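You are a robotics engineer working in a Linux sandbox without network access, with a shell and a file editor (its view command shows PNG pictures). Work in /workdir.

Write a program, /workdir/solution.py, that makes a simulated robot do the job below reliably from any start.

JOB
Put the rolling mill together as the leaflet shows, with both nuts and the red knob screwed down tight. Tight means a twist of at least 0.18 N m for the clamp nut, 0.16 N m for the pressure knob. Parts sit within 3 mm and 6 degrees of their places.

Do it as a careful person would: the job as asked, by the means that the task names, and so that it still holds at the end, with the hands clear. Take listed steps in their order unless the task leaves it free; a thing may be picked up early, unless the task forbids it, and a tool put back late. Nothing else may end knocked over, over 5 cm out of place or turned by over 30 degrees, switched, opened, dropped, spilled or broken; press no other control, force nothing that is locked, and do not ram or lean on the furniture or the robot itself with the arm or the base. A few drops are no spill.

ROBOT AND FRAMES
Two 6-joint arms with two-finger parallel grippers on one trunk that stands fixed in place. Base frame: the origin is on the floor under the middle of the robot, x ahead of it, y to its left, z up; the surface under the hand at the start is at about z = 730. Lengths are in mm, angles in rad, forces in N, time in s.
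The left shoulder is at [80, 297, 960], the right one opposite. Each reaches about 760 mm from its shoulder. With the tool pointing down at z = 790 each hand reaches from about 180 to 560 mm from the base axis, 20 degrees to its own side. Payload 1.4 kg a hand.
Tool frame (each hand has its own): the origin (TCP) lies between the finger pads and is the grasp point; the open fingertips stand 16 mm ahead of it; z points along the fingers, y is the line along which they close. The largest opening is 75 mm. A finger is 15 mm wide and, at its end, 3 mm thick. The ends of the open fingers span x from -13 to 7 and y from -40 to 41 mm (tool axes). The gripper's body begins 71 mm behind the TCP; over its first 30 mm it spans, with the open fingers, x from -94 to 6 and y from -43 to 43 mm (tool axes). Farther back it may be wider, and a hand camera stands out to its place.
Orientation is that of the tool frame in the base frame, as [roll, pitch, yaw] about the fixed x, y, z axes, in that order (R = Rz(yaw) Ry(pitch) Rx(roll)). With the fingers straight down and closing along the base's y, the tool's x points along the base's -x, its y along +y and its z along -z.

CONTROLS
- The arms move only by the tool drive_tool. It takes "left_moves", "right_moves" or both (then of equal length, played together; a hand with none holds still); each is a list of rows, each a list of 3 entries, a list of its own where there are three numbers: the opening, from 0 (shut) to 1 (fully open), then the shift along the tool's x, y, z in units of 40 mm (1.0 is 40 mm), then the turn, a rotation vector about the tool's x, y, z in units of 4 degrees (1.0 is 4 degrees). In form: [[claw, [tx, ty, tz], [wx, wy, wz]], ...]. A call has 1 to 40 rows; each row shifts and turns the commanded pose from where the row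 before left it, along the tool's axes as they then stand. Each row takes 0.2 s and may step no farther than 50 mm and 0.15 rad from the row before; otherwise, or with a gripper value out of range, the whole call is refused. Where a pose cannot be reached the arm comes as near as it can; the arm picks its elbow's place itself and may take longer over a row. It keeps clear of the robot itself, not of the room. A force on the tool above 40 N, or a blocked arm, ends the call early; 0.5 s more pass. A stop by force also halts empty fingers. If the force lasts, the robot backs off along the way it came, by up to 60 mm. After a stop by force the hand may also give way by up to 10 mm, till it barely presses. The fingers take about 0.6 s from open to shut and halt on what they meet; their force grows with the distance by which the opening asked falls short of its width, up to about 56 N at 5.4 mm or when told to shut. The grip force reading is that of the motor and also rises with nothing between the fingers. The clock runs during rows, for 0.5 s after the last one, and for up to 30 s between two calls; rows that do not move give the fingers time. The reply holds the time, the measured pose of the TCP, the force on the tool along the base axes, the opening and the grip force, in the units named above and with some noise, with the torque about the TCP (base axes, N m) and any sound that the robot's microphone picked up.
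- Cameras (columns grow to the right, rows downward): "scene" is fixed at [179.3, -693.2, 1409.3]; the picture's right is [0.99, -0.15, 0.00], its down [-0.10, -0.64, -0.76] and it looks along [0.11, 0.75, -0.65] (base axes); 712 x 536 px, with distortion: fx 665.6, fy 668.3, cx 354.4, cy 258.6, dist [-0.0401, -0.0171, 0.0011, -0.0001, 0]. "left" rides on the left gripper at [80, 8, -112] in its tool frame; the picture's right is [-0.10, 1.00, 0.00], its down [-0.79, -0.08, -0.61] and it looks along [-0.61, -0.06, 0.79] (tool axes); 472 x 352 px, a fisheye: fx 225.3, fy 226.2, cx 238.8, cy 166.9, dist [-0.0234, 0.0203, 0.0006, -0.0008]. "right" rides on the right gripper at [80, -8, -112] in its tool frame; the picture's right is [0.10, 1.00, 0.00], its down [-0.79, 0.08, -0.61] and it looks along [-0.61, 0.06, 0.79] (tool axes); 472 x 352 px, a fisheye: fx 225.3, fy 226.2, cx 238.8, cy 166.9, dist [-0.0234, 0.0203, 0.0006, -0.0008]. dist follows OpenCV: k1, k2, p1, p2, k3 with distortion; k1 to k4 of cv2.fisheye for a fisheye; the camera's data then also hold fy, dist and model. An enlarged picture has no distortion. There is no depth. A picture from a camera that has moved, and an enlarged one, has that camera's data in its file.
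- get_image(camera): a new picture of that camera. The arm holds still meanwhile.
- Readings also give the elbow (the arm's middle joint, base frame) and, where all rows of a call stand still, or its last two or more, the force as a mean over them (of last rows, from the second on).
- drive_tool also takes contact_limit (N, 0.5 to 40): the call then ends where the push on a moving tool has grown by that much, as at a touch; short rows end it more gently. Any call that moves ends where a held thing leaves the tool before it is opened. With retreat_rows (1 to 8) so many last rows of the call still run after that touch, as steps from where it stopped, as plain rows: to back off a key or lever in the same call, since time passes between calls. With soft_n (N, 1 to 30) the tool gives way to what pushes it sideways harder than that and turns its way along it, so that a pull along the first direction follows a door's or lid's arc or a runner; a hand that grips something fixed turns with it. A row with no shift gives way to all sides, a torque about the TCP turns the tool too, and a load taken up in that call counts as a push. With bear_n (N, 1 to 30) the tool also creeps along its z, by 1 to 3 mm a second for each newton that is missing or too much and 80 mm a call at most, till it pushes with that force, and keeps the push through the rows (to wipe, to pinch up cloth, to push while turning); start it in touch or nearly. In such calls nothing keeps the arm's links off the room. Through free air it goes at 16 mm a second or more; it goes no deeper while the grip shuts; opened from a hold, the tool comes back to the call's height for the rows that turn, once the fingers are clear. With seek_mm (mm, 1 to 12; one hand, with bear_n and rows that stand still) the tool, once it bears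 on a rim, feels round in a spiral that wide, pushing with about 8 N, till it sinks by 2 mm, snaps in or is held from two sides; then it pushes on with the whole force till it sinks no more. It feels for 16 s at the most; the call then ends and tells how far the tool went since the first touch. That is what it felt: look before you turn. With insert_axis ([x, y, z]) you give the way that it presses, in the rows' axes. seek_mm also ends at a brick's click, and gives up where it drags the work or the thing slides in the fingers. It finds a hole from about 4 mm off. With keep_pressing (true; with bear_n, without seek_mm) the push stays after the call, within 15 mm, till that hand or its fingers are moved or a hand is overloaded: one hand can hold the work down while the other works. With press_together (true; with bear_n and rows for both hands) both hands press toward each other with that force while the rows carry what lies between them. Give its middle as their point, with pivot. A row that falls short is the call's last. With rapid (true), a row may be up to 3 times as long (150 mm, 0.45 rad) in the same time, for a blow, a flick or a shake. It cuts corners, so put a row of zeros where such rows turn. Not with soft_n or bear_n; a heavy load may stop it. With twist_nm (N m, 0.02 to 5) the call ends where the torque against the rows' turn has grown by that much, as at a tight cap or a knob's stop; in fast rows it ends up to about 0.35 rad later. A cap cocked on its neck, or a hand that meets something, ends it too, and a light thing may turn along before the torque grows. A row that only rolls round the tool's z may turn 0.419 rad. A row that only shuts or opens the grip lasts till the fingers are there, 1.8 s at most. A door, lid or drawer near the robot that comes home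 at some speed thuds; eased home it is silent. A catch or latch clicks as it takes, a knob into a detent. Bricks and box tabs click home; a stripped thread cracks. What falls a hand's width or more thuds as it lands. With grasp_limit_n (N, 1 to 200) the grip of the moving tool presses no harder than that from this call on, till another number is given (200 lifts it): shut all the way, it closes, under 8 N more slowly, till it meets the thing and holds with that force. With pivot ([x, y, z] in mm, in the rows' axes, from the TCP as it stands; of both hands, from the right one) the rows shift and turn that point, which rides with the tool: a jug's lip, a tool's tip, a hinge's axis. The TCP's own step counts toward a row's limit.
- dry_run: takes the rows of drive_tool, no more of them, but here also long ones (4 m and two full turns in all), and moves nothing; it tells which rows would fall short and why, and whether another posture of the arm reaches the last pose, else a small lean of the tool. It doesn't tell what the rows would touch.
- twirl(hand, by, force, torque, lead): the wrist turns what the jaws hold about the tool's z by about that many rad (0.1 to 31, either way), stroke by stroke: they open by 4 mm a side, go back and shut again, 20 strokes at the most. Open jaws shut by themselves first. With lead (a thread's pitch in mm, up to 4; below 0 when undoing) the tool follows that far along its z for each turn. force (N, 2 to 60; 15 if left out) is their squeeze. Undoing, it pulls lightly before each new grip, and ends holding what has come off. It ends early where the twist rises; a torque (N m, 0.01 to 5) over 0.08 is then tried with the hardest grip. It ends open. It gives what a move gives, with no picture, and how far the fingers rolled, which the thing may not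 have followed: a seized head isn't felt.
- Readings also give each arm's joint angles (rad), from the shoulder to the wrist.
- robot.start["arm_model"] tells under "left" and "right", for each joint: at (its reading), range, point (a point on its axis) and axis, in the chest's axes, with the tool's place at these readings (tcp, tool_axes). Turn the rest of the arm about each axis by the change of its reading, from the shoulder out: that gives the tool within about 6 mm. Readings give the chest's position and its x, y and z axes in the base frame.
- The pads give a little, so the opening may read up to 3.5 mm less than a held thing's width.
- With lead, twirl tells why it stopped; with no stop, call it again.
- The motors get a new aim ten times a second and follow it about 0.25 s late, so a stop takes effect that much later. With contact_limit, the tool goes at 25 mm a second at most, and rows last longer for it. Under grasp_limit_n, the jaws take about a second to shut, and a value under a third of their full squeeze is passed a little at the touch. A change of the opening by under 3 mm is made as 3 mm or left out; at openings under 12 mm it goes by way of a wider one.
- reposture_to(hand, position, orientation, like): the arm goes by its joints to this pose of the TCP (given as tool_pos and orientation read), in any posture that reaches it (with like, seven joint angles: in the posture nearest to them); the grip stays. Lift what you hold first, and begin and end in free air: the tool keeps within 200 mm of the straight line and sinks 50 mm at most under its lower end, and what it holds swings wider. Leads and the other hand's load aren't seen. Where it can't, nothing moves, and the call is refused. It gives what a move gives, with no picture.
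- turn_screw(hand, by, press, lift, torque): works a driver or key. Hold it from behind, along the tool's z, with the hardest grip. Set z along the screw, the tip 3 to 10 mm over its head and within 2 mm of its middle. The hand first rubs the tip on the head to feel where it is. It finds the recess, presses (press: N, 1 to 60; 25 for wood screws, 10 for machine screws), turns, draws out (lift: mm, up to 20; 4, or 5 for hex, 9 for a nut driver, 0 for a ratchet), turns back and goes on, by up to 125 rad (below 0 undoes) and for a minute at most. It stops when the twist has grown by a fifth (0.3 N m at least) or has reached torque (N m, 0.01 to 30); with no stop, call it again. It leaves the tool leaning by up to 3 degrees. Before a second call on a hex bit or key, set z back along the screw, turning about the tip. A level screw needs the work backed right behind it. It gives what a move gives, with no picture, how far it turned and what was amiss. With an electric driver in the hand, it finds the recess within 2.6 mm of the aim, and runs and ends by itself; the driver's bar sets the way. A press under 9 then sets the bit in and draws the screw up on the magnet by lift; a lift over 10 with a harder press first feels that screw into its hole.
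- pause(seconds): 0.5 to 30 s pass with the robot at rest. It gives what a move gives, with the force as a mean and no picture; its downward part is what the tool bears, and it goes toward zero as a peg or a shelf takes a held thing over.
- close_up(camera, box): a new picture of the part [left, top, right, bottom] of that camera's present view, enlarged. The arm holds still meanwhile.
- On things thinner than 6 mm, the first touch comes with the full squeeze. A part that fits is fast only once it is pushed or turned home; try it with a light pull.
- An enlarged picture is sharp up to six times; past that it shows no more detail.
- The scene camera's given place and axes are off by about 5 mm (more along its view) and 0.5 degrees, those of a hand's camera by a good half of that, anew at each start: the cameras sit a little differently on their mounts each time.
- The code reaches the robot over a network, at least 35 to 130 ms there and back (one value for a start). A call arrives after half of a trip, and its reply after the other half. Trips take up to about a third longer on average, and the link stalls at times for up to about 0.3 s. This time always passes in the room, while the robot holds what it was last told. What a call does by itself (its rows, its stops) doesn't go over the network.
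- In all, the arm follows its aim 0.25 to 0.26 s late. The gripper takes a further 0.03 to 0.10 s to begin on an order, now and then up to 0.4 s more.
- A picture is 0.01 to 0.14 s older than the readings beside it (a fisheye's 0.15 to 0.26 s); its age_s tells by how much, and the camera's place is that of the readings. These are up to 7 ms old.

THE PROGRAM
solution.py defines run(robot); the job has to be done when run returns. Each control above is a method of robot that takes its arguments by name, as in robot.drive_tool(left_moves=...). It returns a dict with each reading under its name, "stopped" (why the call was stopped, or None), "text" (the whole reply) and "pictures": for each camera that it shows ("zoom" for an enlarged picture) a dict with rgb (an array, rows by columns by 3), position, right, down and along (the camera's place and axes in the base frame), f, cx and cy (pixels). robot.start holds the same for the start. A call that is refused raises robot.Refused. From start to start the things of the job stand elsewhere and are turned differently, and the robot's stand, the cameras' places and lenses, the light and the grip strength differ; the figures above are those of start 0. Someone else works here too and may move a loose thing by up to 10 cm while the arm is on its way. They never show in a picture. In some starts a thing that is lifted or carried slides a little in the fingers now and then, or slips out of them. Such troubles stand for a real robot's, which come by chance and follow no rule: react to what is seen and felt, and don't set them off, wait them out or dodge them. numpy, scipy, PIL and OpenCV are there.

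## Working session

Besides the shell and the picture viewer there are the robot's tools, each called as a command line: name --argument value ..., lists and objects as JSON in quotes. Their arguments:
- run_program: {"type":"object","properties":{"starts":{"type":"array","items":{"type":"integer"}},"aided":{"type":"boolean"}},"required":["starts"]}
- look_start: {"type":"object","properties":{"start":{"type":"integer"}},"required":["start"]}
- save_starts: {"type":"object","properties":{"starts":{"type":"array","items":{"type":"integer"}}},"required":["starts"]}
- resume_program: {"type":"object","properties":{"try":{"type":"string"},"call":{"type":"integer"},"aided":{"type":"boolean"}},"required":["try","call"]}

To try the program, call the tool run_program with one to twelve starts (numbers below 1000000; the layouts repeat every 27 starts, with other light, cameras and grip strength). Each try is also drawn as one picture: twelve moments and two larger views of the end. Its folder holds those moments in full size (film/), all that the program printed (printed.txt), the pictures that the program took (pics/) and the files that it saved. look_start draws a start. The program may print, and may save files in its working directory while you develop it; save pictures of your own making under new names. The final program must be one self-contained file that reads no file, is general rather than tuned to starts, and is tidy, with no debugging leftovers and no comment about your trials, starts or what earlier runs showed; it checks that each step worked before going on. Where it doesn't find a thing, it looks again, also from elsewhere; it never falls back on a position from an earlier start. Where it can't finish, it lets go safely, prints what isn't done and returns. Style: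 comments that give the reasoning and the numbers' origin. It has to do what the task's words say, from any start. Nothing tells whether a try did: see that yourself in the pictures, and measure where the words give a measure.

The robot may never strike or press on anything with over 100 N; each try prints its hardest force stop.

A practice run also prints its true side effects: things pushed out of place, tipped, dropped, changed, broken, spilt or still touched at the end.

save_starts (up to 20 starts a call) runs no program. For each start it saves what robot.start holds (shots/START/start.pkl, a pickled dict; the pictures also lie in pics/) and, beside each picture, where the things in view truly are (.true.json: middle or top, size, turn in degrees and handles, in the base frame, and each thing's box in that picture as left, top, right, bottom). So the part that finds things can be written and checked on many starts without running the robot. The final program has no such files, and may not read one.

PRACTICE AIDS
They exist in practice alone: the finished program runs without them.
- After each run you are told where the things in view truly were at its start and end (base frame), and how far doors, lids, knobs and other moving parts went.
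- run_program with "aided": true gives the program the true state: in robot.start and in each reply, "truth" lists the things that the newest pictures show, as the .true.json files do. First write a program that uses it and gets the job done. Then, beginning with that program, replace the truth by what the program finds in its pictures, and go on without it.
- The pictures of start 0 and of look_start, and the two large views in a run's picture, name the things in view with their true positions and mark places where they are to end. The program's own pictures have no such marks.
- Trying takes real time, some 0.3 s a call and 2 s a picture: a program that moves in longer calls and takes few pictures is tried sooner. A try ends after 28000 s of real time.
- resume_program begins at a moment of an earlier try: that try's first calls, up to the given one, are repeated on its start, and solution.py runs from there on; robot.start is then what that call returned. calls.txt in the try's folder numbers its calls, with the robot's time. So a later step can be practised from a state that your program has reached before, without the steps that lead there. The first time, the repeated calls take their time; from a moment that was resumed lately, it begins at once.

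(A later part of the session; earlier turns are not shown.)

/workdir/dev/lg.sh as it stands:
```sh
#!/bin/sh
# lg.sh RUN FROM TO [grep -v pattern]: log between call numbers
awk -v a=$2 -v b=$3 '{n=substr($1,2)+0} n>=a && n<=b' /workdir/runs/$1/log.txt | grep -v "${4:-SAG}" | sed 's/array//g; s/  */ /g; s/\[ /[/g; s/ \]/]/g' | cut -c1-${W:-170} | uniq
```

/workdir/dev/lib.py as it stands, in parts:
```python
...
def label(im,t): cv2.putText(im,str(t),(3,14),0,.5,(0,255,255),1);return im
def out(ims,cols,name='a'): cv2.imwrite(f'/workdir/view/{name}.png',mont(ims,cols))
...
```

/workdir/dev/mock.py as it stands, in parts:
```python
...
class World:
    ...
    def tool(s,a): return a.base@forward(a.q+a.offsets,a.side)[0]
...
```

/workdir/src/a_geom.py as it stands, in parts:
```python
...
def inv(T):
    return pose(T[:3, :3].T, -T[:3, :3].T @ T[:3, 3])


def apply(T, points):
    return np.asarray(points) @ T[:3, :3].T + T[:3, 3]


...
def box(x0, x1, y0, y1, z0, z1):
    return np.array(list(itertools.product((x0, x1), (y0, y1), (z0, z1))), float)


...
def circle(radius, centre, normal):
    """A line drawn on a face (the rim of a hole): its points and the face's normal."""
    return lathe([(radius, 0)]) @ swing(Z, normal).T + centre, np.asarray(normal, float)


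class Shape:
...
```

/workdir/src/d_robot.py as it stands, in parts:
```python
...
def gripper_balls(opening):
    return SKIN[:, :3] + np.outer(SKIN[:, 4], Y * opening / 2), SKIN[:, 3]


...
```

```bash
cd /workdir && grep -h "route feed rest" runs/030_start55/log.txt runs/020_start1/log.txt | sed 's/  */ /g' | cut -c1-160; cd dev; cat > t.py <<'EOF'
from body import *
B0=Shape([box(-80,160,-440,440,800,860)],step=900)
# dense points on the bench, in the tool frame of all poses known to be free: what they never enter bounds the hand
g=np.array([(160,y,z) for y in np.arange(-440,441,3.) for z in np.linspace(800,860,16)]+[(x,y,860) for y in np.arange(-440,441,3.) for x in np.arange(60,160,4.)])
vox=np.zeros((90,50,80),int);o=np.array([-140,-75,-210])
poses=[(s[0],q) for s in S for q in [*s[5][-8:-1]]]+[(side,q) for side,path,text,op in D if text.startswith('every') for q in path[-8:-2]]
for side,q in poses:
    p=((apply(inv(ARM[side].tool(q)),g)-o)/3).round().astype(int);p=p[((p>=0)&(p<vox.shape)).all(1)];vox[tuple(p.T)]+=1
cen,r=gripper_balls(75);ims=[]
for y in (0,21,36,42,51,60):
    j=[round((s*y-o[1])/3) for s in(1,-1)];m=(vox[:,j].sum(1)>0).T
    im=cv2.cvtColor(cv2.resize((m*200).astype(np.uint8),None,fx=5,fy=5,interpolation=cv2.INTER_NEAREST),cv2.COLOR_GRAY2BGR)
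    for c,rr in zip(cen,r):
        d=abs(abs(c[1])-y)
        if d<max(rr,3): cv2.circle(im,(int((c[0]-o[0])/3*5+2),int((c[2]-o[2])/3*5+2)),int(max(1,math.sqrt(max(rr*rr-d*d,0))/3*5)),(0,0,255),1)
    ims.append(label(im,y))
out(ims,3)
EOF
OMP_NUM_THREADS=1 python t.py
```

```text
c604 route feed rest r tilt1 x[-0.4 -0.9 0. ] w34+22 s0 @[-128. 13. 50.] > r tilt0 x[-0.5 -0.9 -0. ] w34+22 s0 @[-119. -166. 50.]
c626 route feed rest r tilt15 x[-0.8 0.5 0.3] w56+19 s0 @[-107. -153. 61.] > r tilt15 x[1. 0. 0.3] w56+16 s0 @[-54. 0. 72.]
c141 route feed rest l tilt16 x[ 0.4 0.9 -0.3] w34+14 s0 @[-117. 38. 58.] > l tilt15 x[-0. 1. -0.3] w34+16 s0 @[-49. 11. 72.]
```

View /workdir/view/a.png

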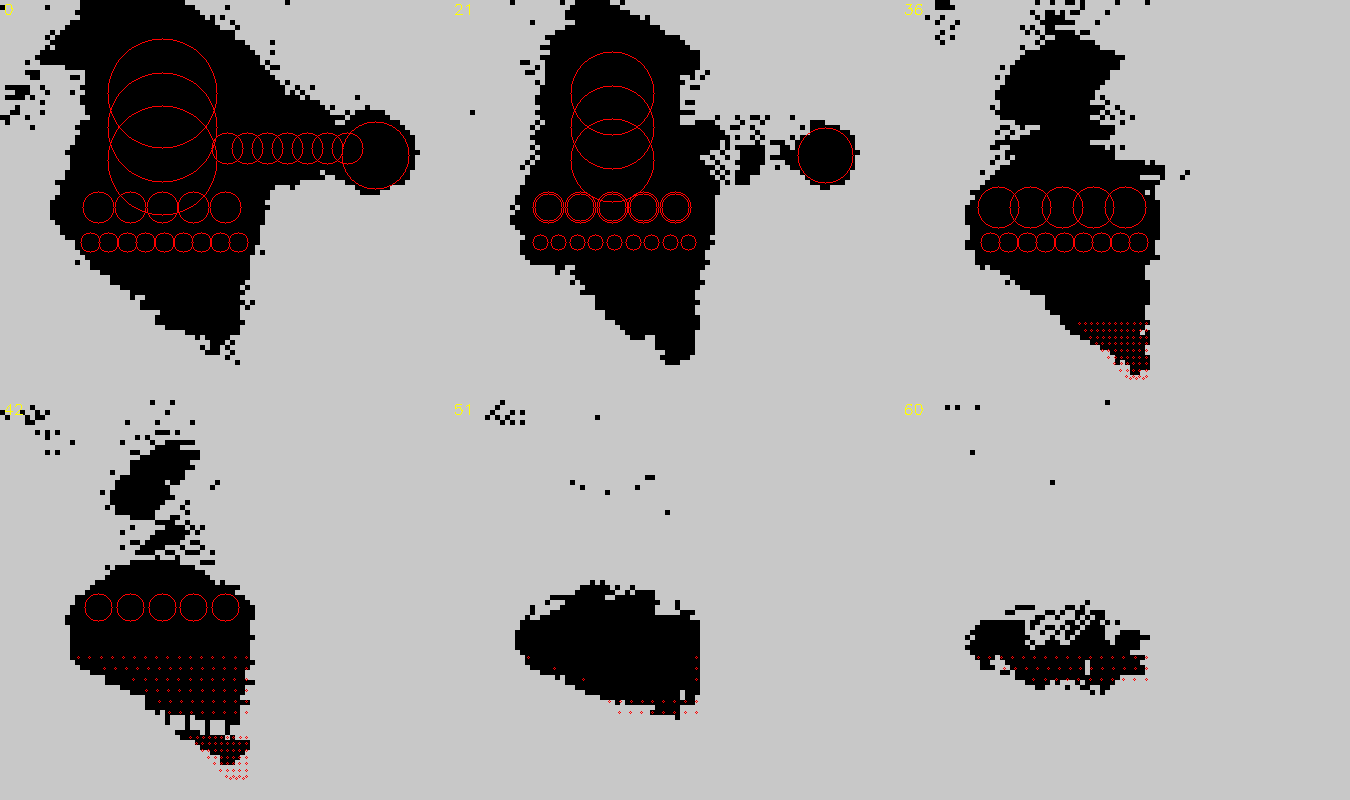

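```bash
cd /workdir && dev/lg.sh 030_start49 495 693 'inspect\|SAG\|SETBACK\|reposture\|near\|bearing' | cut -c1-150 | awk '{if($2=="fit") f=$3; else print $0, ($2=="measure"||$2=="end")?f:""}'
```

```text
c497 lined up [-0.3 0.4 -1.7 -0.3 0. 0.2] [0.2 -3.6 -2.2 0.9 -0.5 0.1] 
c500 lined up [0. -1.1 -0.2 -0.3 0.1 -0.1] [0.5 -3.4 -1.9 5.8 13.8 28.] 
c501 advance 17.00 [-0.6 1.2 0.9 0.1 0. -0.1] 
c502 advance 30.10 [-0.7 0.6 0.8 0.2 0. 0.] 
c504 end [-0.4 -0.9 0. -0. 0.1 -0.3] #197
c507 end [0.1 -0.2 0.1 -0.2 0.2 -0.2] #199
c512 measure 0.84 398.44 [0.5 0.3 -0.1 -0.2 0. -0.1] 0.13 #202
c517 found [-27. 94. 19.] 37.91 [('steel gear', ([-28., 95., 19.]), ([-0.3, 0. , 0.9]))] 1767 
c517 route steel gear l tilt34 x[-0. -0.8 0.6] w14+22 s0 @[-28. 97. 29.] > l tilt15 x[0. 1. -0.3] w14+22 s0 @[30. 156. 27.] 
c526 width 13.60 14.10 
c534 lined up [-0.2 0.2 -0.8 -0.1 0.1 -0.2] [-0. -2.6 -2.9 -27.4 -21.6 15.3] 
c535 advance 7.22 [-1.6 -0.1 -0.7 0.2 0.2 0.2] 
c539 route steel gear r tilt45 x[-0.7 -0. -0.7] w37+22 s0 @[18. 144. 21.] > r tilt45 x[-0. -0.7 -0.7] w37+16 s0 @[-0. -76. 89.] 
c551 width 32.50 37.20 
c562 lined up [0.5 -1. 0.9 0.4 -0.2 -0.] [0.5 -1. -3.1 -0.4 -1.3 -0.2] 
c565 lined up [0.4 0.3 -0.1 -0. -0.1 0.2] [-0.1 -1.4 -2.8 1.1 -2.1 -0.1] 
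c566 advance 17.00 [0.2 -6.5 0.7 -0.5 0.8 -0.8] 
c568 advance 17.00 [0.7 -0.4 0.7 0. -0.1 -0.1] 
c569 advance 28.67 [0.3 -0. 0.9 -0.1 0.3 0.2] 
c571 end [0.3 -1.6 0.5 0.2 0.4 0.4] #224
c574 end [0.8 -0.2 0.5 -0.1 0.7 0.4] #226
c579 measure 0.80 411.19 [0.8 0.8 0.2 -0.1 0. 0.3] -0.90 #229
c583 found [188. -172. 10.] 60 [('gear guard', ([218., -190., 6.]), ([-0., -1., -0.]))] 2108 
c583 route gear guard r tilt46 x[-0.7 -0.1 -0.7] w52+22 s0 @[190. -195. 22.] > r tilt45 x[-0. 0.7 0.7] w52+16 s0 @[0. -89. 91.] 
c590 width 51.10 51.80 
c600 lined up [2.4 -1.1 -0.1 -0.3 -0.3 -0.4] [0. -2.5 -2.2 0.1 27.9 -21.5] 
c603 lined up [-0.2 -1.7 -1. -0.4 -0. -0.3] [0.7 -2.4 -3. -0.8 1.4 -0.8] 
c604 advance 17.00 [0.3 3.2 2.7 0.7 -0.2 0.] 
c605 advance 35.56 [-1.5 0.3 0.3 0.4 0.4 0.2] 
c608 lined up [0.9 0.4 1.8 0.2 -0.2 -0.1] [0.3 -2.6 -2.9 -0. -0.4 -1.] 
c611 lined up [0.7 -0.9 -0.5 -1.7 -0.5 -0.5] [0.3 -2.8 -4. 0.2 -1.6 0.2] 
c614 lined up [1.2 -1.2 -0.3 -0.5 -0.3 -0.1] [0.2 -2.6 -3. -1.7 0.5 -0.6] 
c617 lined up [0.8 0. 0.2 -0.4 -0.1 -0.1] [0.2 -2.7 -1.7 -2.8 2.1 -1.] 
c618 advance 15.86 [0.2 0.9 5.9 1.7 0.3 0.1] 
c619 advance 15.86 [0.1 0.5 5.7 1.8 0.2 0.2] 
c620 advance 15.86 [0.1 -0.1 5.2 2.3 0.3 0.2] 
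c621 advance 15.86 [0.5 -0.4 4.9 3.1 0.5 0.2] 
c621 jam [0.3 1. 6. 3.1 0.5 0.2] 
c625 lined up [2.2 -1.2 0.5 1. -0.1 -0.2] [-0.4 -2.6 -0.7 -1.2 2.8 -0.2] 
c628 lined up [0.4 1.7 1.8 0.5 -0.2 0.1] [-0. -3.1 -0.2 -0.1 0.2 -0.8] 
c631 lined up [0. -0.5 0.3 0.1 0.3 -0.3] [0.5 -4.1 0.1 -0.8 -2.1 -0.] 
c632 advance 15.87 [-0.7 0.2 0.9 0.6 0.4 0.2] 
c634 end [0.1 -1. 1.4 0.2 0.6 -0.] #256
c639 measure 0.74 276.92 [0.6 -0.2 -0.5 0.6 0. -0.] -0.39 #259
c644 found [114. 422. 1.] 53.53 [] 2347 
c648 found [114. 422. 1.] 145.53 [('hand wheel', ([114., 419., 1.]), ([0., -1., 0.]))] 2356 
c648 route hand wheel l tilt30 x[-0.3 0.8 0.5] w71+4 s0 @[114. 420. 12.] > l tilt60 x[0. 0.5 -0.9] w71+4 s0 @[0. 78. 51.] 
c659 width 69.60 70.80 
c669 lined up [3. -1.1 -1.2 -0.3 -0.5 0.] [0.2 -0.6 -1.6 19. -34.2 -28.4] 
c672 lined up [2.6 -1.3 2.1 -0.8 -0.5 -0.1] [1. 1.1 -1.4 3.5 -0.2 -2.6] 
c675 lined up [-3.1 -0.5 -0.9 -0.4 0.7 0.1] [-0. -1. -1.5 1.7 2.7 -1.7] 
c678 lined up [1.6 -1.1 2. -0.6 -0.6 -0.5] [-0.2 -0.3 -0.5 1.5 4.1 0.3] 
c679 advance 17.00 [-1.6 -0.5 -0.5 -0.5 0.3 -0.] 
c680 advance 27.95 [-1.3 0.1 -0.2 -0.5 0.3 0.1] 
c682 end [-0.4 1.3 -0.1 -0.6 0.4 0.2] #280
c685 end [-0.1 1.1 -0.2 -0.5 0.4 0.7] #282
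c688 end [-0.1 0.9 -0.1 -0.7 0.7 0.9] #284
c693 measure 0.63 559.75 [0.4 1.9 0.2 0.5 0. 0.3] -0.17 #287
```

```bash
cd /workdir && wc -l src/*.py && ls dev runs | head -100
```

```text
   227 src/a_geom.py
   227 src/b_view.py
   189 src/c_parts.py
   278 src/d_robot.py
   139 src/e_room.py
   260 src/f_find.py
   230 src/f_plan.py
   296 src/g_shop.py
   541 src/h_work.py
  2387 total
dev:
__pycache__
base.py
bench.py
body.py
build.py
cal.pkl
cal.py
cal2.py
cal3.py
cfg.json
det.py
fing.py
fing2.py
found0.pkl
found14.pkl
found16.pkl
found17.pkl
found18.pkl
found21.pkl
found3.pkl
found8.pkl
found9.pkl
framefit.pkl
green.py
hook_dev.py
hook_dry.py
hook_dry2.py
hook_dry3.py
hook_exp.py
hook_survey.py
jumps.py
lg.sh
lib.py
matfit.py
meas.py
mock.py
mockall.sh
montage.py
o1.txt
o2.txt
partfit.py
plan.py
prof
recal.py
rect.py
sag.py
shapefit.py
show.py
showp.py
st.py
sum.sh
t.py
t2.py
takeable.py
tri.py
v.py
why.py
why2.py
x_screw.py
x_twirl.py

runs:
002_start1
004_start9
005_start0
006_start0
006_start15
006_start18
006_start23
006_start9
007_start15
008_start1
008_start23
009_start1
010_start1
011_start1
012_start1
013_start1
013_start4
013_start6
014_start0
015_start14
015_start16
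015_start17
015_start18
015_start21
015_start3
015_start8
015_start9
016_start17
016_start21
017_start1
017_start17
017_start2
017_start21
018_start21
019_start21
020_start1
020_start2
```

```bash
cd /workdir && cat src/a_geom.py src/c_parts.py
```

```text
import collections
import contextlib
import functools
import itertools
import math

import cv2
import numpy as np
from scipy.optimize import least_squares
from scipy.spatial import ConvexHull, cKDTree
from scipy.spatial.distance import cdist

# ----------------------------------------------------------------------------------------------
# Rigid motions.  A pose is a 4x4 matrix in mm; rot_x, rot_y and rot_z take degrees.
# ----------------------------------------------------------------------------------------------

X, Y, Z = np.eye(3)
norm = np.linalg.norm


def unit(v):
    return np.asarray(v, float) / max(norm(v), 1e-12)


def rot(vector):
    """Rotation matrix of a rotation vector (rad)."""
    return cv2.Rodrigues(np.asarray(vector, float))[0]


def rotvec(R):
    """Rotation vector of a rotation matrix; exact also for very small turns."""
    w = np.array([R[2, 1] - R[1, 2], R[0, 2] - R[2, 0], R[1, 0] - R[0, 1]]) / 2
    s, c = norm(w), (R[0, 0] + R[1, 1] + R[2, 2] - 1) / 2
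    if c < -0.99:
        return cv2.Rodrigues(np.ascontiguousarray(R[:3, :3]))[0].ravel()
    return w * (math.atan2(s, c) / s) if s > 1e-12 else w


def nearest_rotation(M):
    u, _, vt = np.linalg.svd(M)
    return u @ vt


def rot_x(deg):
    return rot(X * math.radians(deg))


def rot_y(deg):
    return rot(Y * math.radians(deg))


def rot_z(deg):
    return rot(Z * math.radians(deg))


def swing(a, b):
    """The least rotation that takes direction a to direction b."""
    a, b = unit(a), unit(b)
    w = np.cross(a, b)
    if norm(w) < 1e-9:
        return np.eye(3) if a @ b > 0 else rot(math.pi * unit(np.cross(a, [0.36, 0.48, 0.8])))
    return rot(unit(w) * math.atan2(norm(w), a @ b))


def pose(R=None, p=None):
    T = np.eye(4)
    if R is not None:
        T[:3, :3] = R
    if p is not None:
        T[:3, 3] = p
    return T


def inv(T):
    return pose(T[:3, :3].T, -T[:3, :3].T @ T[:3, 3])


def apply(T, points):
    return np.asarray(points) @ T[:3, :3].T + T[:3, 3]


def shifted(T, by):
    return pose(T[:3, :3], T[:3, 3] + by)


def turned(T, R, about):
    return pose(R @ T[:3, :3], about + R @ (T[:3, 3] - about))


def gap(A, B):
    """Distance (mm) and angle (degrees) between two poses."""
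    return norm(A[:3, 3] - B[:3, 3]), math.degrees(norm(rotvec(A[:3, :3].T @ B[:3, :3])))


def between(A, B, s):
    return pose(A[:3, :3] @ rot(s * rotvec(A[:3, :3].T @ B[:3, :3])), A[:3, 3] + s * (B[:3, 3] - A[:3, 3]))


# ----------------------------------------------------------------------------------------------
# Shapes: unions of convex pieces, with the edges that a camera can see on them.
# ----------------------------------------------------------------------------------------------

def box(x0, x1, y0, y1, z0, z1):
    return np.array(list(itertools.product((x0, x1), (y0, y1), (z0, z1))), float)


def lathe(profile, axis=2, at=(0, 0, 0), sides=24):
    """Convex body of revolution about y or z from (radius, place along the axis) pairs."""
    a = np.arange(sides) * 2 * np.pi / sides
    rings = np.vstack([np.c_[r * np.cos(a), r * np.sin(a), np.full(sides, h)] for r, h in profile])
    return (rings[:, [0, 2, 1]] if axis == 1 else rings) + at


def prism(outline, y0, y1):
    """Convex outline in the x-z plane, drawn out along y."""
    return np.array([(x, y, z) for x, z in outline for y in (y0, y1)], float)


def walls(x0, x1, y0, y1, z0, z1, thick):
    return [box(x0, x0 + thick, y0, y1, z0, z1), box(x1 - thick, x1, y0, y1, z0, z1),
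            box(x0 + thick, x1 - thick, y0, y0 + thick, z0, z1), box(x0 + thick, x1 - thick, y1 - thick, y1, z0, z1)]


def circle(radius, centre, normal):
    """A line drawn on a face (the rim of a hole): its points and the face's normal."""
    return lathe([(radius, 0)]) @ swing(Z, normal).T + centre, np.asarray(normal, float)


class Shape:
    def __init__(self, pieces, lines=(), step=1.5):
        self.pieces, self.lines, planes, edges = [], list(lines), [], []
        for points in pieces:
            hull = ConvexHull(points)
            eq = hull.equations
            self.pieces.append(points[hull.vertices])
            planes.append(eq[np.unique(np.round(eq, 5) + 0.0, axis=0, return_index=True)[1]])
            for i, (corners, others) in enumerate(zip(hull.simplices, hull.neighbors)):
                for k, j in enumerate(others):
                    if i < j and eq[i, :3] @ eq[j, :3] < 0.9999:
                        edges.append((points[corners[k - 1]], points[corners[k - 2]], eq[i, :3], eq[j, :3]))
        self.first = np.cumsum([0] + [len(p) for p in planes[:-1]])
        self.planes = np.vstack(planes).astype(np.float32)
        self.corners = np.vstack(self.pieces)
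        self.hull = self.corners[ConvexHull(self.corners).vertices]
        self.low, self.high = self.corners.min(0), self.corners.max(0)
        self.middle = (self.low + self.high) / 2
        self.radius = norm(self.hull - self.middle, axis=1).max()
        edges += [(a, b, n, n) for loop, n in lines for a, b in zip(loop, np.roll(loop, 1, 0))]
        self._sample_edges(edges, step)
        self.sketches = {}

    def _sample_edges(self, edges, step):
        rows = []
        for a, b, n1, n2 in edges:
            length = norm(b - a)
            n = max(1, round(length / step))
            rows += [np.r_[a + (b - a) * (i + 0.5) / n, (b - a) / length, n1, n2, length / n] for i in range(n)]
        rows = np.array(rows)
        point, along, n1, n2 = rows[:, :3], rows[:, 3:6], rows[:, 6:9], rows[:, 9:12]
        # Where pieces join, an edge may be buried or lie in a flat face: see how much of a small
        # ring round it is inside the body.  Half means flat, all means buried.
        a = (np.arange(24) + 0.5) * np.pi / 12
        side = np.cross(along, n1)
        filled = np.mean([self.distance(point + 0.1 * (np.cos(t) * n1 + np.sin(t) * side)) < 1e-3 for t in a], 0)
        bend = (n1 * n2).sum(1)
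        drawn, rounded = bend > 0.9999, (bend > 0.93) & (bend <= 0.9999)
        keep = np.where(drawn | rounded, filled < 0.55, (abs(filled - 0.5) > 0.05) & (filled < 0.9))
        keep &= ~rounded | (self.distance(point + 0.1 * (n1 + n2)) > 0.05)
        self.point, self.along, self.n1, self.n2 = point[keep], along[keep], n1[keep], n2[keep]
        self.length, self.rounded = rows[keep, 12], rounded[keep]

    def distance(self, points):
        """Signed distance to the body; a little too small off its edges and corners."""
        d = self.planes[:, :3] @ np.asarray(points, np.float32).T + self.planes[:, 3:]
        return np.maximum.reduceat(d, self.first).min(0)

    def skin(self):
        """Points about 4 mm apart all over the body, for telling how near it comes to other things."""
        grid = np.stack(np.meshgrid(*(np.linspace(a + 0.2, b - 0.2, 2 + int((b - a) / 5))
                                      for a, b in zip(self.low, self.high))), -1).reshape(-1, 3)
        points = np.vstack([self.corners, self.point, grid[abs(self.distance(grid) + 1.5) < 1.5]])
        return points[np.unique(np.floor(points / 4), axis=0, return_index=True)[1]]

    def hides(self, eye, points, slack=0.03):
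        """Which of the points the body hides from the eye (both in the body's frame)."""
        ray = points - eye
        t = np.clip(ray @ (self.middle - eye) / (ray * ray).sum(1), 0, 1)
        near = np.flatnonzero(norm(eye + ray * t[:, None] - self.middle, axis=1) < self.radius)
        hidden = np.zeros(len(points), bool)
        if len(near):
            height = (self.planes[:, :3] @ eye + self.planes[:, 3] + slack).astype(np.float32)[:, None]
            rate = self.planes[:, :3] @ ray[near].T.astype(np.float32) + np.float32(1e-9)
            with np.errstate(divide='ignore', invalid='ignore'):
                t = -height / rate
            enter = np.maximum.reduceat(np.where(rate < 0, t, 0), self.first)
            leave = np.minimum.reduceat(np.where(rate > 0, t, 1), self.first)
            hidden[near] = (enter < np.minimum(leave, 1)).any(0)
        return hidden

    def seen_edges(self, eye, limit=400):
        """Edge samples that the eye sees, and whether each lies on an outline."""
        sight = eye - self.point
        f1, f2 = (self.n1 * sight).sum(1) > 0, (self.n2 * sight).sum(1) > 0
        index = np.flatnonzero(np.where(self.rounded, f1 != f2, f1 | f2))
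        if len(index) > 2 * limit:
            index = index[np.linspace(0, len(index) - 1, 2 * limit).astype(int)]
        index = index[~self.hides(eye, self.point[index])]
        return index, f1[index] != f2[index]

    def sketch(self, direction):
        """The look from afar, kept for directions 10 degrees apart: points on edges, the same a step along
        their edges and points spread over the outline's area; then that edge length and that area."""
        key = tuple(np.round(6 * direction).astype(int))
        if key not in self.sketches:
            sight = unit(np.add(key, 0.01))
            eye = self.middle + 400 * sight
            index, outline = self.seen_edges(eye, 10000)
            total = np.cumsum(self.length[index] * np.where(outline, 1, 0.6) * norm(np.cross(self.along[index], sight), axis=1))
            index = index[np.searchsorted(total, (np.arange(80) + 0.5) * total[-1] / 80)]
            across = np.linspace(-self.radius, self.radius, 30)
            grid = self.middle + np.array([(a, b, 0) for a in across for b in across]) @ swing(Z, sight).T
            grid = grid[self.hides(eye, 2 * grid - eye)]
            inner = grid[np.linspace(0, len(grid) - 1, 80).astype(int)]
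            self.sketches[key] = (np.vstack([self.point[index], self.point[index] + self.along[index], inner]),
                                  total[-1], len(grid) * (across[1] - across[0]) ** 2)
        return self.sketches[key]


# ----------------------------------------------------------------------------------------------
# The kit, measured from close-up pictures.  Each part is drawn as it sits in the finished mill:
# x toward the back, y along the rollers toward the hand wheel, z up.
# ----------------------------------------------------------------------------------------------

BOTH = (-1, 1)


def frame_shape():
    """Origin on the mat, midway between the four posts."""
    pieces = [box(-69.7, 49.3, -91.5, 59.5, 0, 12)]
    for sy in BOTH:
        pieces.append(box(-13.5, 13.5, sy * 35.1, sy * 52.9, 12, 40))
        post = np.vstack([box(13.5, 28.9, 35.1, 52.9, 12, 119.3), box(15.3, 27.1, 36.9, 51.1, 12, 122)])
        pieces += [post * [sx, sy, 1] for sx in BOTH]
        pieces.append(lathe([(2.95, 122), (2.95, 146.7), (2, 147.8)], at=(-sy * 21.25, sy * 44, 0), sides=18))
    pieces += walls(-60.3, -37.7, -11.3, 11.3, 12, 28.2, 3.9) + walls(-30.7, 30.7, -90.8, -53.3, 12, 20.2, 2.9)
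    label = np.array([[-61.9, -74.9, 12], [-47.8, -74.9, 12], [-47.8, -34.8, 12], [-61.9, -34.8, 12]])
    return Shape(pieces, [(label, Z)], step=2.5)


def block_shape(height):
    """H-shaped from above, with a U groove whose centre is 6.8 mm under the top."""
    top = height / 2
    groove = [(6.25 * math.sin(a), top - 6.8 - 6.25 * math.cos(a)) for a in np.radians(np.arange(0, 91, 18))]
    groove += [(6.25, top - 2), (8.2, top)]
    pieces = [box(-13, 13, -12.05, 12.05, -top, groove[0][1])]
    for s in BOTH:
        pieces += [prism([(s * a[0], a[1]), (s * b[0], b[1]), (s * 13, a[1]), (s * 13, b[1])], -12.05, 12.05)
                   for a, b in zip(groove, groove[1:])]
        pieces += [box(s * 13, s * 17.9, sy * 9.45, sy * 12.05, -top, top) for sy in BOTH]
    return Shape(pieces, step=1.2)


def roller_shape(long_ends):
    pieces = [lathe([(16.6, -30.3), (17, -29.9), (17, 29.9), (16.6, 30.3)], 1)]
    pieces += [lathe([(6, s * 30.3), (6, s * 57.2)], 1, sides=18) for s in BOTH]
    pieces += [lathe([(5, s * 57.2), (5, s * 77.9), (3.5, s * 79.7)], 1, sides=18) for s in long_ends]
    return Shape(pieces, step=2)


def yoke_shape():
    pieces = [box(-12.9, 12.9, -54, 54, -1.3, 13)]
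    for s in BOTH:
        pieces += [box(-17.9, 17.9, s * 54, s * 56.6, -13, 13), box(-12.9, 12.9, s * 35.6, s * 54, -13, -1.3)]
    return Shape(pieces, step=2)


def gear_shape():
    tooth = prism([(14.6, -1.55), (14.6, 1.55), (18.6, -0.78), (18.6, 0.78)], -7.05, 7.05)
    pieces = [lathe([(15.1, -7.05), (15.1, 7.05)], 1, sides=22)] + [tooth @ rot_y(k * 360 / 22).T for k in range(22)]
    return Shape(pieces, [circle(6.25, s * 7.05 * Y, s * Y) for s in BOTH], step=2.4)


def guard_shape():
    pieces = [box(-25.9, 25.9, -14, 14, 48, 50.7), box(-25.9, 25.9, -14, -11.6, -50.7, 48)]
    return Shape(pieces + [box(s * 25.9, s * 23.5, -11.6, 14, -50.7, 48) for s in BOTH], step=2.5)


def wheel_shape():
    pieces = [lathe([(34.1, -5.1), (35.4, -3), (35.4, 3), (34.1, 5.1)], 1, sides=36)]
    pieces += [lathe([(11, s * 5.1), (11, s * 9.9)], 1) for s in BOTH]
    return Shape(pieces, [circle(5.35, s * 9.9 * Y, s * Y) for s in BOTH], step=2)


def rest_shape():
    peg = np.vstack([box(-5.9, 5.9, -5.9, 5.9, -30.5, 21.9), box(-4.9, 4.9, -4.9, 4.9, -32, 21.9)])
    lips = [box(-16.9, 16.9, s * 27.9, s * 25.5, 26.3, 32.2) for s in BOTH]
    return Shape([peg, box(-16.9, 16.9, -27.9, 27.9, 21.9, 26.3)] + lips, step=2)


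def bridge_shape():
    holes = [circle(6.3, 5 * Z, Z)] + [circle(4.3, (-s * 21.25, s * 44, 5), Z) for s in BOTH]
    return Shape([box(-29, 29, -53, 53, -5, 5)], holes, step=2)


def nut_shape():
    pieces = [lathe([(11.13, -3.44), (12.09, -2.48), (12.09, 6.63), (11.13, 7.59)]), lathe([(7.49, -7.59), (7.49, -3.44)])]
    return Shape(pieces, [circle(3.7, s * 7.59 * Z, s * Z) for s in BOTH], step=1.2)


def knob_shape():
    return Shape([lathe([(16, 11.7), (18, 13.7), (18, 24.85), (15.35, 26.55)], sides=8),
                  lathe([(6.05, -10.4), (6.05, 11.7)], sides=18), lathe([(9, -14.55), (9, -10.4)], sides=18),
                  lathe([(3.75, -26.75), (4.95, -25.55), (4.95, -14.55)], sides=18)])


HALF_TURN = rot_z(180)


class Kind:
    """A sort of part.  downs are the ways it can lie, spans (direction, width) the ways it can be gripped;
    a flip about z, or any turn about an axis, may leave it looking the same."""

    def __init__(self, name, shape, colour, grams, downs, spans, flip=True, axis=None, steady=9):
        self.steady = steady
        self.name, self.shape, self.colour, self.grams, self.spans, self.axis = name, shape, colour, grams, spans, axis
        self.flips = [np.eye(3), HALF_TURN] if flip else [np.eye(3)]
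        spins = [np.eye(3)] if axis is None else [rot(axis * a) for a in np.radians(range(0, 360, 15))]
        self.twins = np.array([pose(flip @ spin) for flip in self.flips for spin in spins])
        self.rests = [self.resting(swing(down, -Z)) for down in downs]

    def resting(self, R, at=(0, 0, 0)):
        """The pose with this orientation whose lowest point is level with a place."""
        return pose(R, np.asarray(at) - Z * (self.shape.hull @ R[2]).min())

    def nearest(self, T, reference):
        """Of the poses that look the same as T, the one that is turned least from the reference."""
        R = nearest_rotation(reference[:3, :3])
        options = [T[:3, :3] @ F for F in self.flips]
        if self.axis is not None:
            options = [swing(R @ self.axis, option @ self.axis) @ R for option in options]
        return pose(max(options, key=lambda option: (option * R).sum()), T[:3, 3])

    def gap(self, T, reference):
        return gap(self.nearest(T, reference), reference)

    def period(self, rest):
        """Degrees of turn about the upright after which a lying part looks the same."""
        return next(p for p in (1, 180, 360) if self.gap(pose(rot_z(p)) @ rest, rest)[1] < 0.1 or p == 360)

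    def lies(self):
        """Every way of lying on a level top, in steps that move no corner by more than 5 mm."""
        found = []
        for rest in self.rests:
            period = self.period(rest)
            steps = math.ceil(math.radians(period) * self.shape.radius / 5)
            found += [pose(rot_z(period * k / steps)) @ rest for k in range(steps)]
        return found


def block_kind(name, height, grams):
    return Kind(name, block_shape(height), 'yellow', grams, (-Z, Z, Y, X), [(Y, 24.1), (X, 35.8), (Z, height)])


SHORT_BLOCK, TALL_BLOCK = block_kind('short bearing block', 19, 125), block_kind('tall bearing block', 34, 210)
PLAIN_ROLLER = Kind('plain roller', roller_shape(BOTH), 'grey', 560, [-Z], [(X, 34)], axis=Y)
DIMPLED_ROLLER = Kind('dimpled roller', roller_shape([-1]), 'dark', 570, [-Z], [(X, 34)], flip=False, axis=Y)
YOKE = Kind('pressure yoke', yoke_shape(), 'grey', 480, (-Z, Z, X), [(X, 25.8), (Z, 26)])
GEAR = Kind('steel gear', gear_shape(), 'grey', 100, (-Z, Y), [(X, 37.2), (Y, 14.1)], axis=Y)
GUARD = Kind('gear guard', guard_shape(), 'yellow', 60, (-Z, -Y, Y, X, Z), [(X, 51.8), (Y, 28)], flip=False)
WHEEL = Kind('hand wheel', wheel_shape(), 'dark', 150, (Y, -Z), [(X, 70.8), (Y, 10.2)], axis=Y, steady=1)
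REST = Kind('feed rest', rest_shape(), 'grey', 130, (-Z, Z, (1, 0, -0.22), (0, 1, -0.43)), [(Y, 55.8), (X, 33.8)])
BRIDGE = Kind('bridge plate', bridge_shape(), 'green', 480, [-Z], [(X, 58)])
NUT = Kind('clamp nut', nut_shape(), 'grey', 40, (-Z, Z, X, (1, 0, 1), (1, 0, -1)), [(X, 24.2), (Z, 15.2)],
           flip=False, axis=Z, steady=3)
KNOB = Kind('pressure knob', knob_shape(), 'red', 60, ((0.883, 0.366, -0.293), Z), [(X, 36)], flip=False, axis=Z)
# The middle of the head that is turned, and the squeeze (N) under which the pads slip on it at about 0.5 N m.
NUT.head, NUT.squeeze, KNOB.head, KNOB.squeeze = 3.0, 200, 19.5, 200
NUT.pitch, KNOB.pitch, TURNS = 1.0, 1.5, 6.2      # mm a turn, and turns from where a thread catches to where it is tight


class Seat:
    """A part's place, and the way out of it as offsets (mm); the part goes in by that way backward.
    slide is how far it may be left to sink in its guides where the hand cannot follow it down;
    lean is by how many degrees it is tipped toward the gear side, about its foot, until it comes down."""

    def __init__(self, kind, place, way, slide=0, lean=0, twist=None):
        self.kind, self.T, self.way, self.slide, self.twist = kind, pose(p=place), np.array(way, float), slide, twist
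        self.lean = turned(np.eye(4), rot_x(lean), place + kind.shape.low * Z)
        self.part = None


def leaflet_steps():
    """The seats in the leaflet's order.  Heights add up from the frame's sills (40) and the parts' sizes;
    each way passes 7 mm clear of where the part enters its guides, and ends clear of the studs (148)."""
    def up(*heights):
        return [h * Z for h in heights]

    return [
        *(Seat(SHORT_BLOCK, (0, s * 44, 49.5), up(89, 124), slide=24) for s in BOTH),
        Seat(PLAIN_ROLLER, (0, 0, 52), up(26, 94, 124), slide=12),
        *(Seat(TALL_BLOCK, (0, s * 44, 76), up(70, 105), slide=12) for s in BOTH),
        Seat(DIMPLED_ROLLER, (0, 0, 86), up(26, 60, 90), slide=6),
        Seat(YOKE, (0, 0, 106), up(36, 70)),
        *(Seat(GEAR, (0, -64.5, z), [(0, -29, 0), (0, -42, 40)]) for z in (52, 86)),
        # Upright, the guard's top would pass the yoke by only 1.4 mm.
        Seat(GUARD, (0, -72, 62.7), [(0, 0, 17), (0, -34, 17), (0, -45, 38)], lean=4),
        Seat(WHEEL, (0, 67.7, 52), [(0, 29, 0), (0, 42, 40)]),
        Seat(REST, (-49, 0, 42.7), [(0, 0, 24), (-20, 0, 49)]),
        Seat(BRIDGE, (0, 0, 127), up(33, 58)),
        *(Seat(NUT, (-s * 21.25, s * 44, 146), up(16, 41), twist=0.18) for s in BOTH),
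        Seat(KNOB, (0, 0, 156), up(10, 45), twist=0.16)]


KIT = [seat.kind for seat in leaflet_steps()]
```

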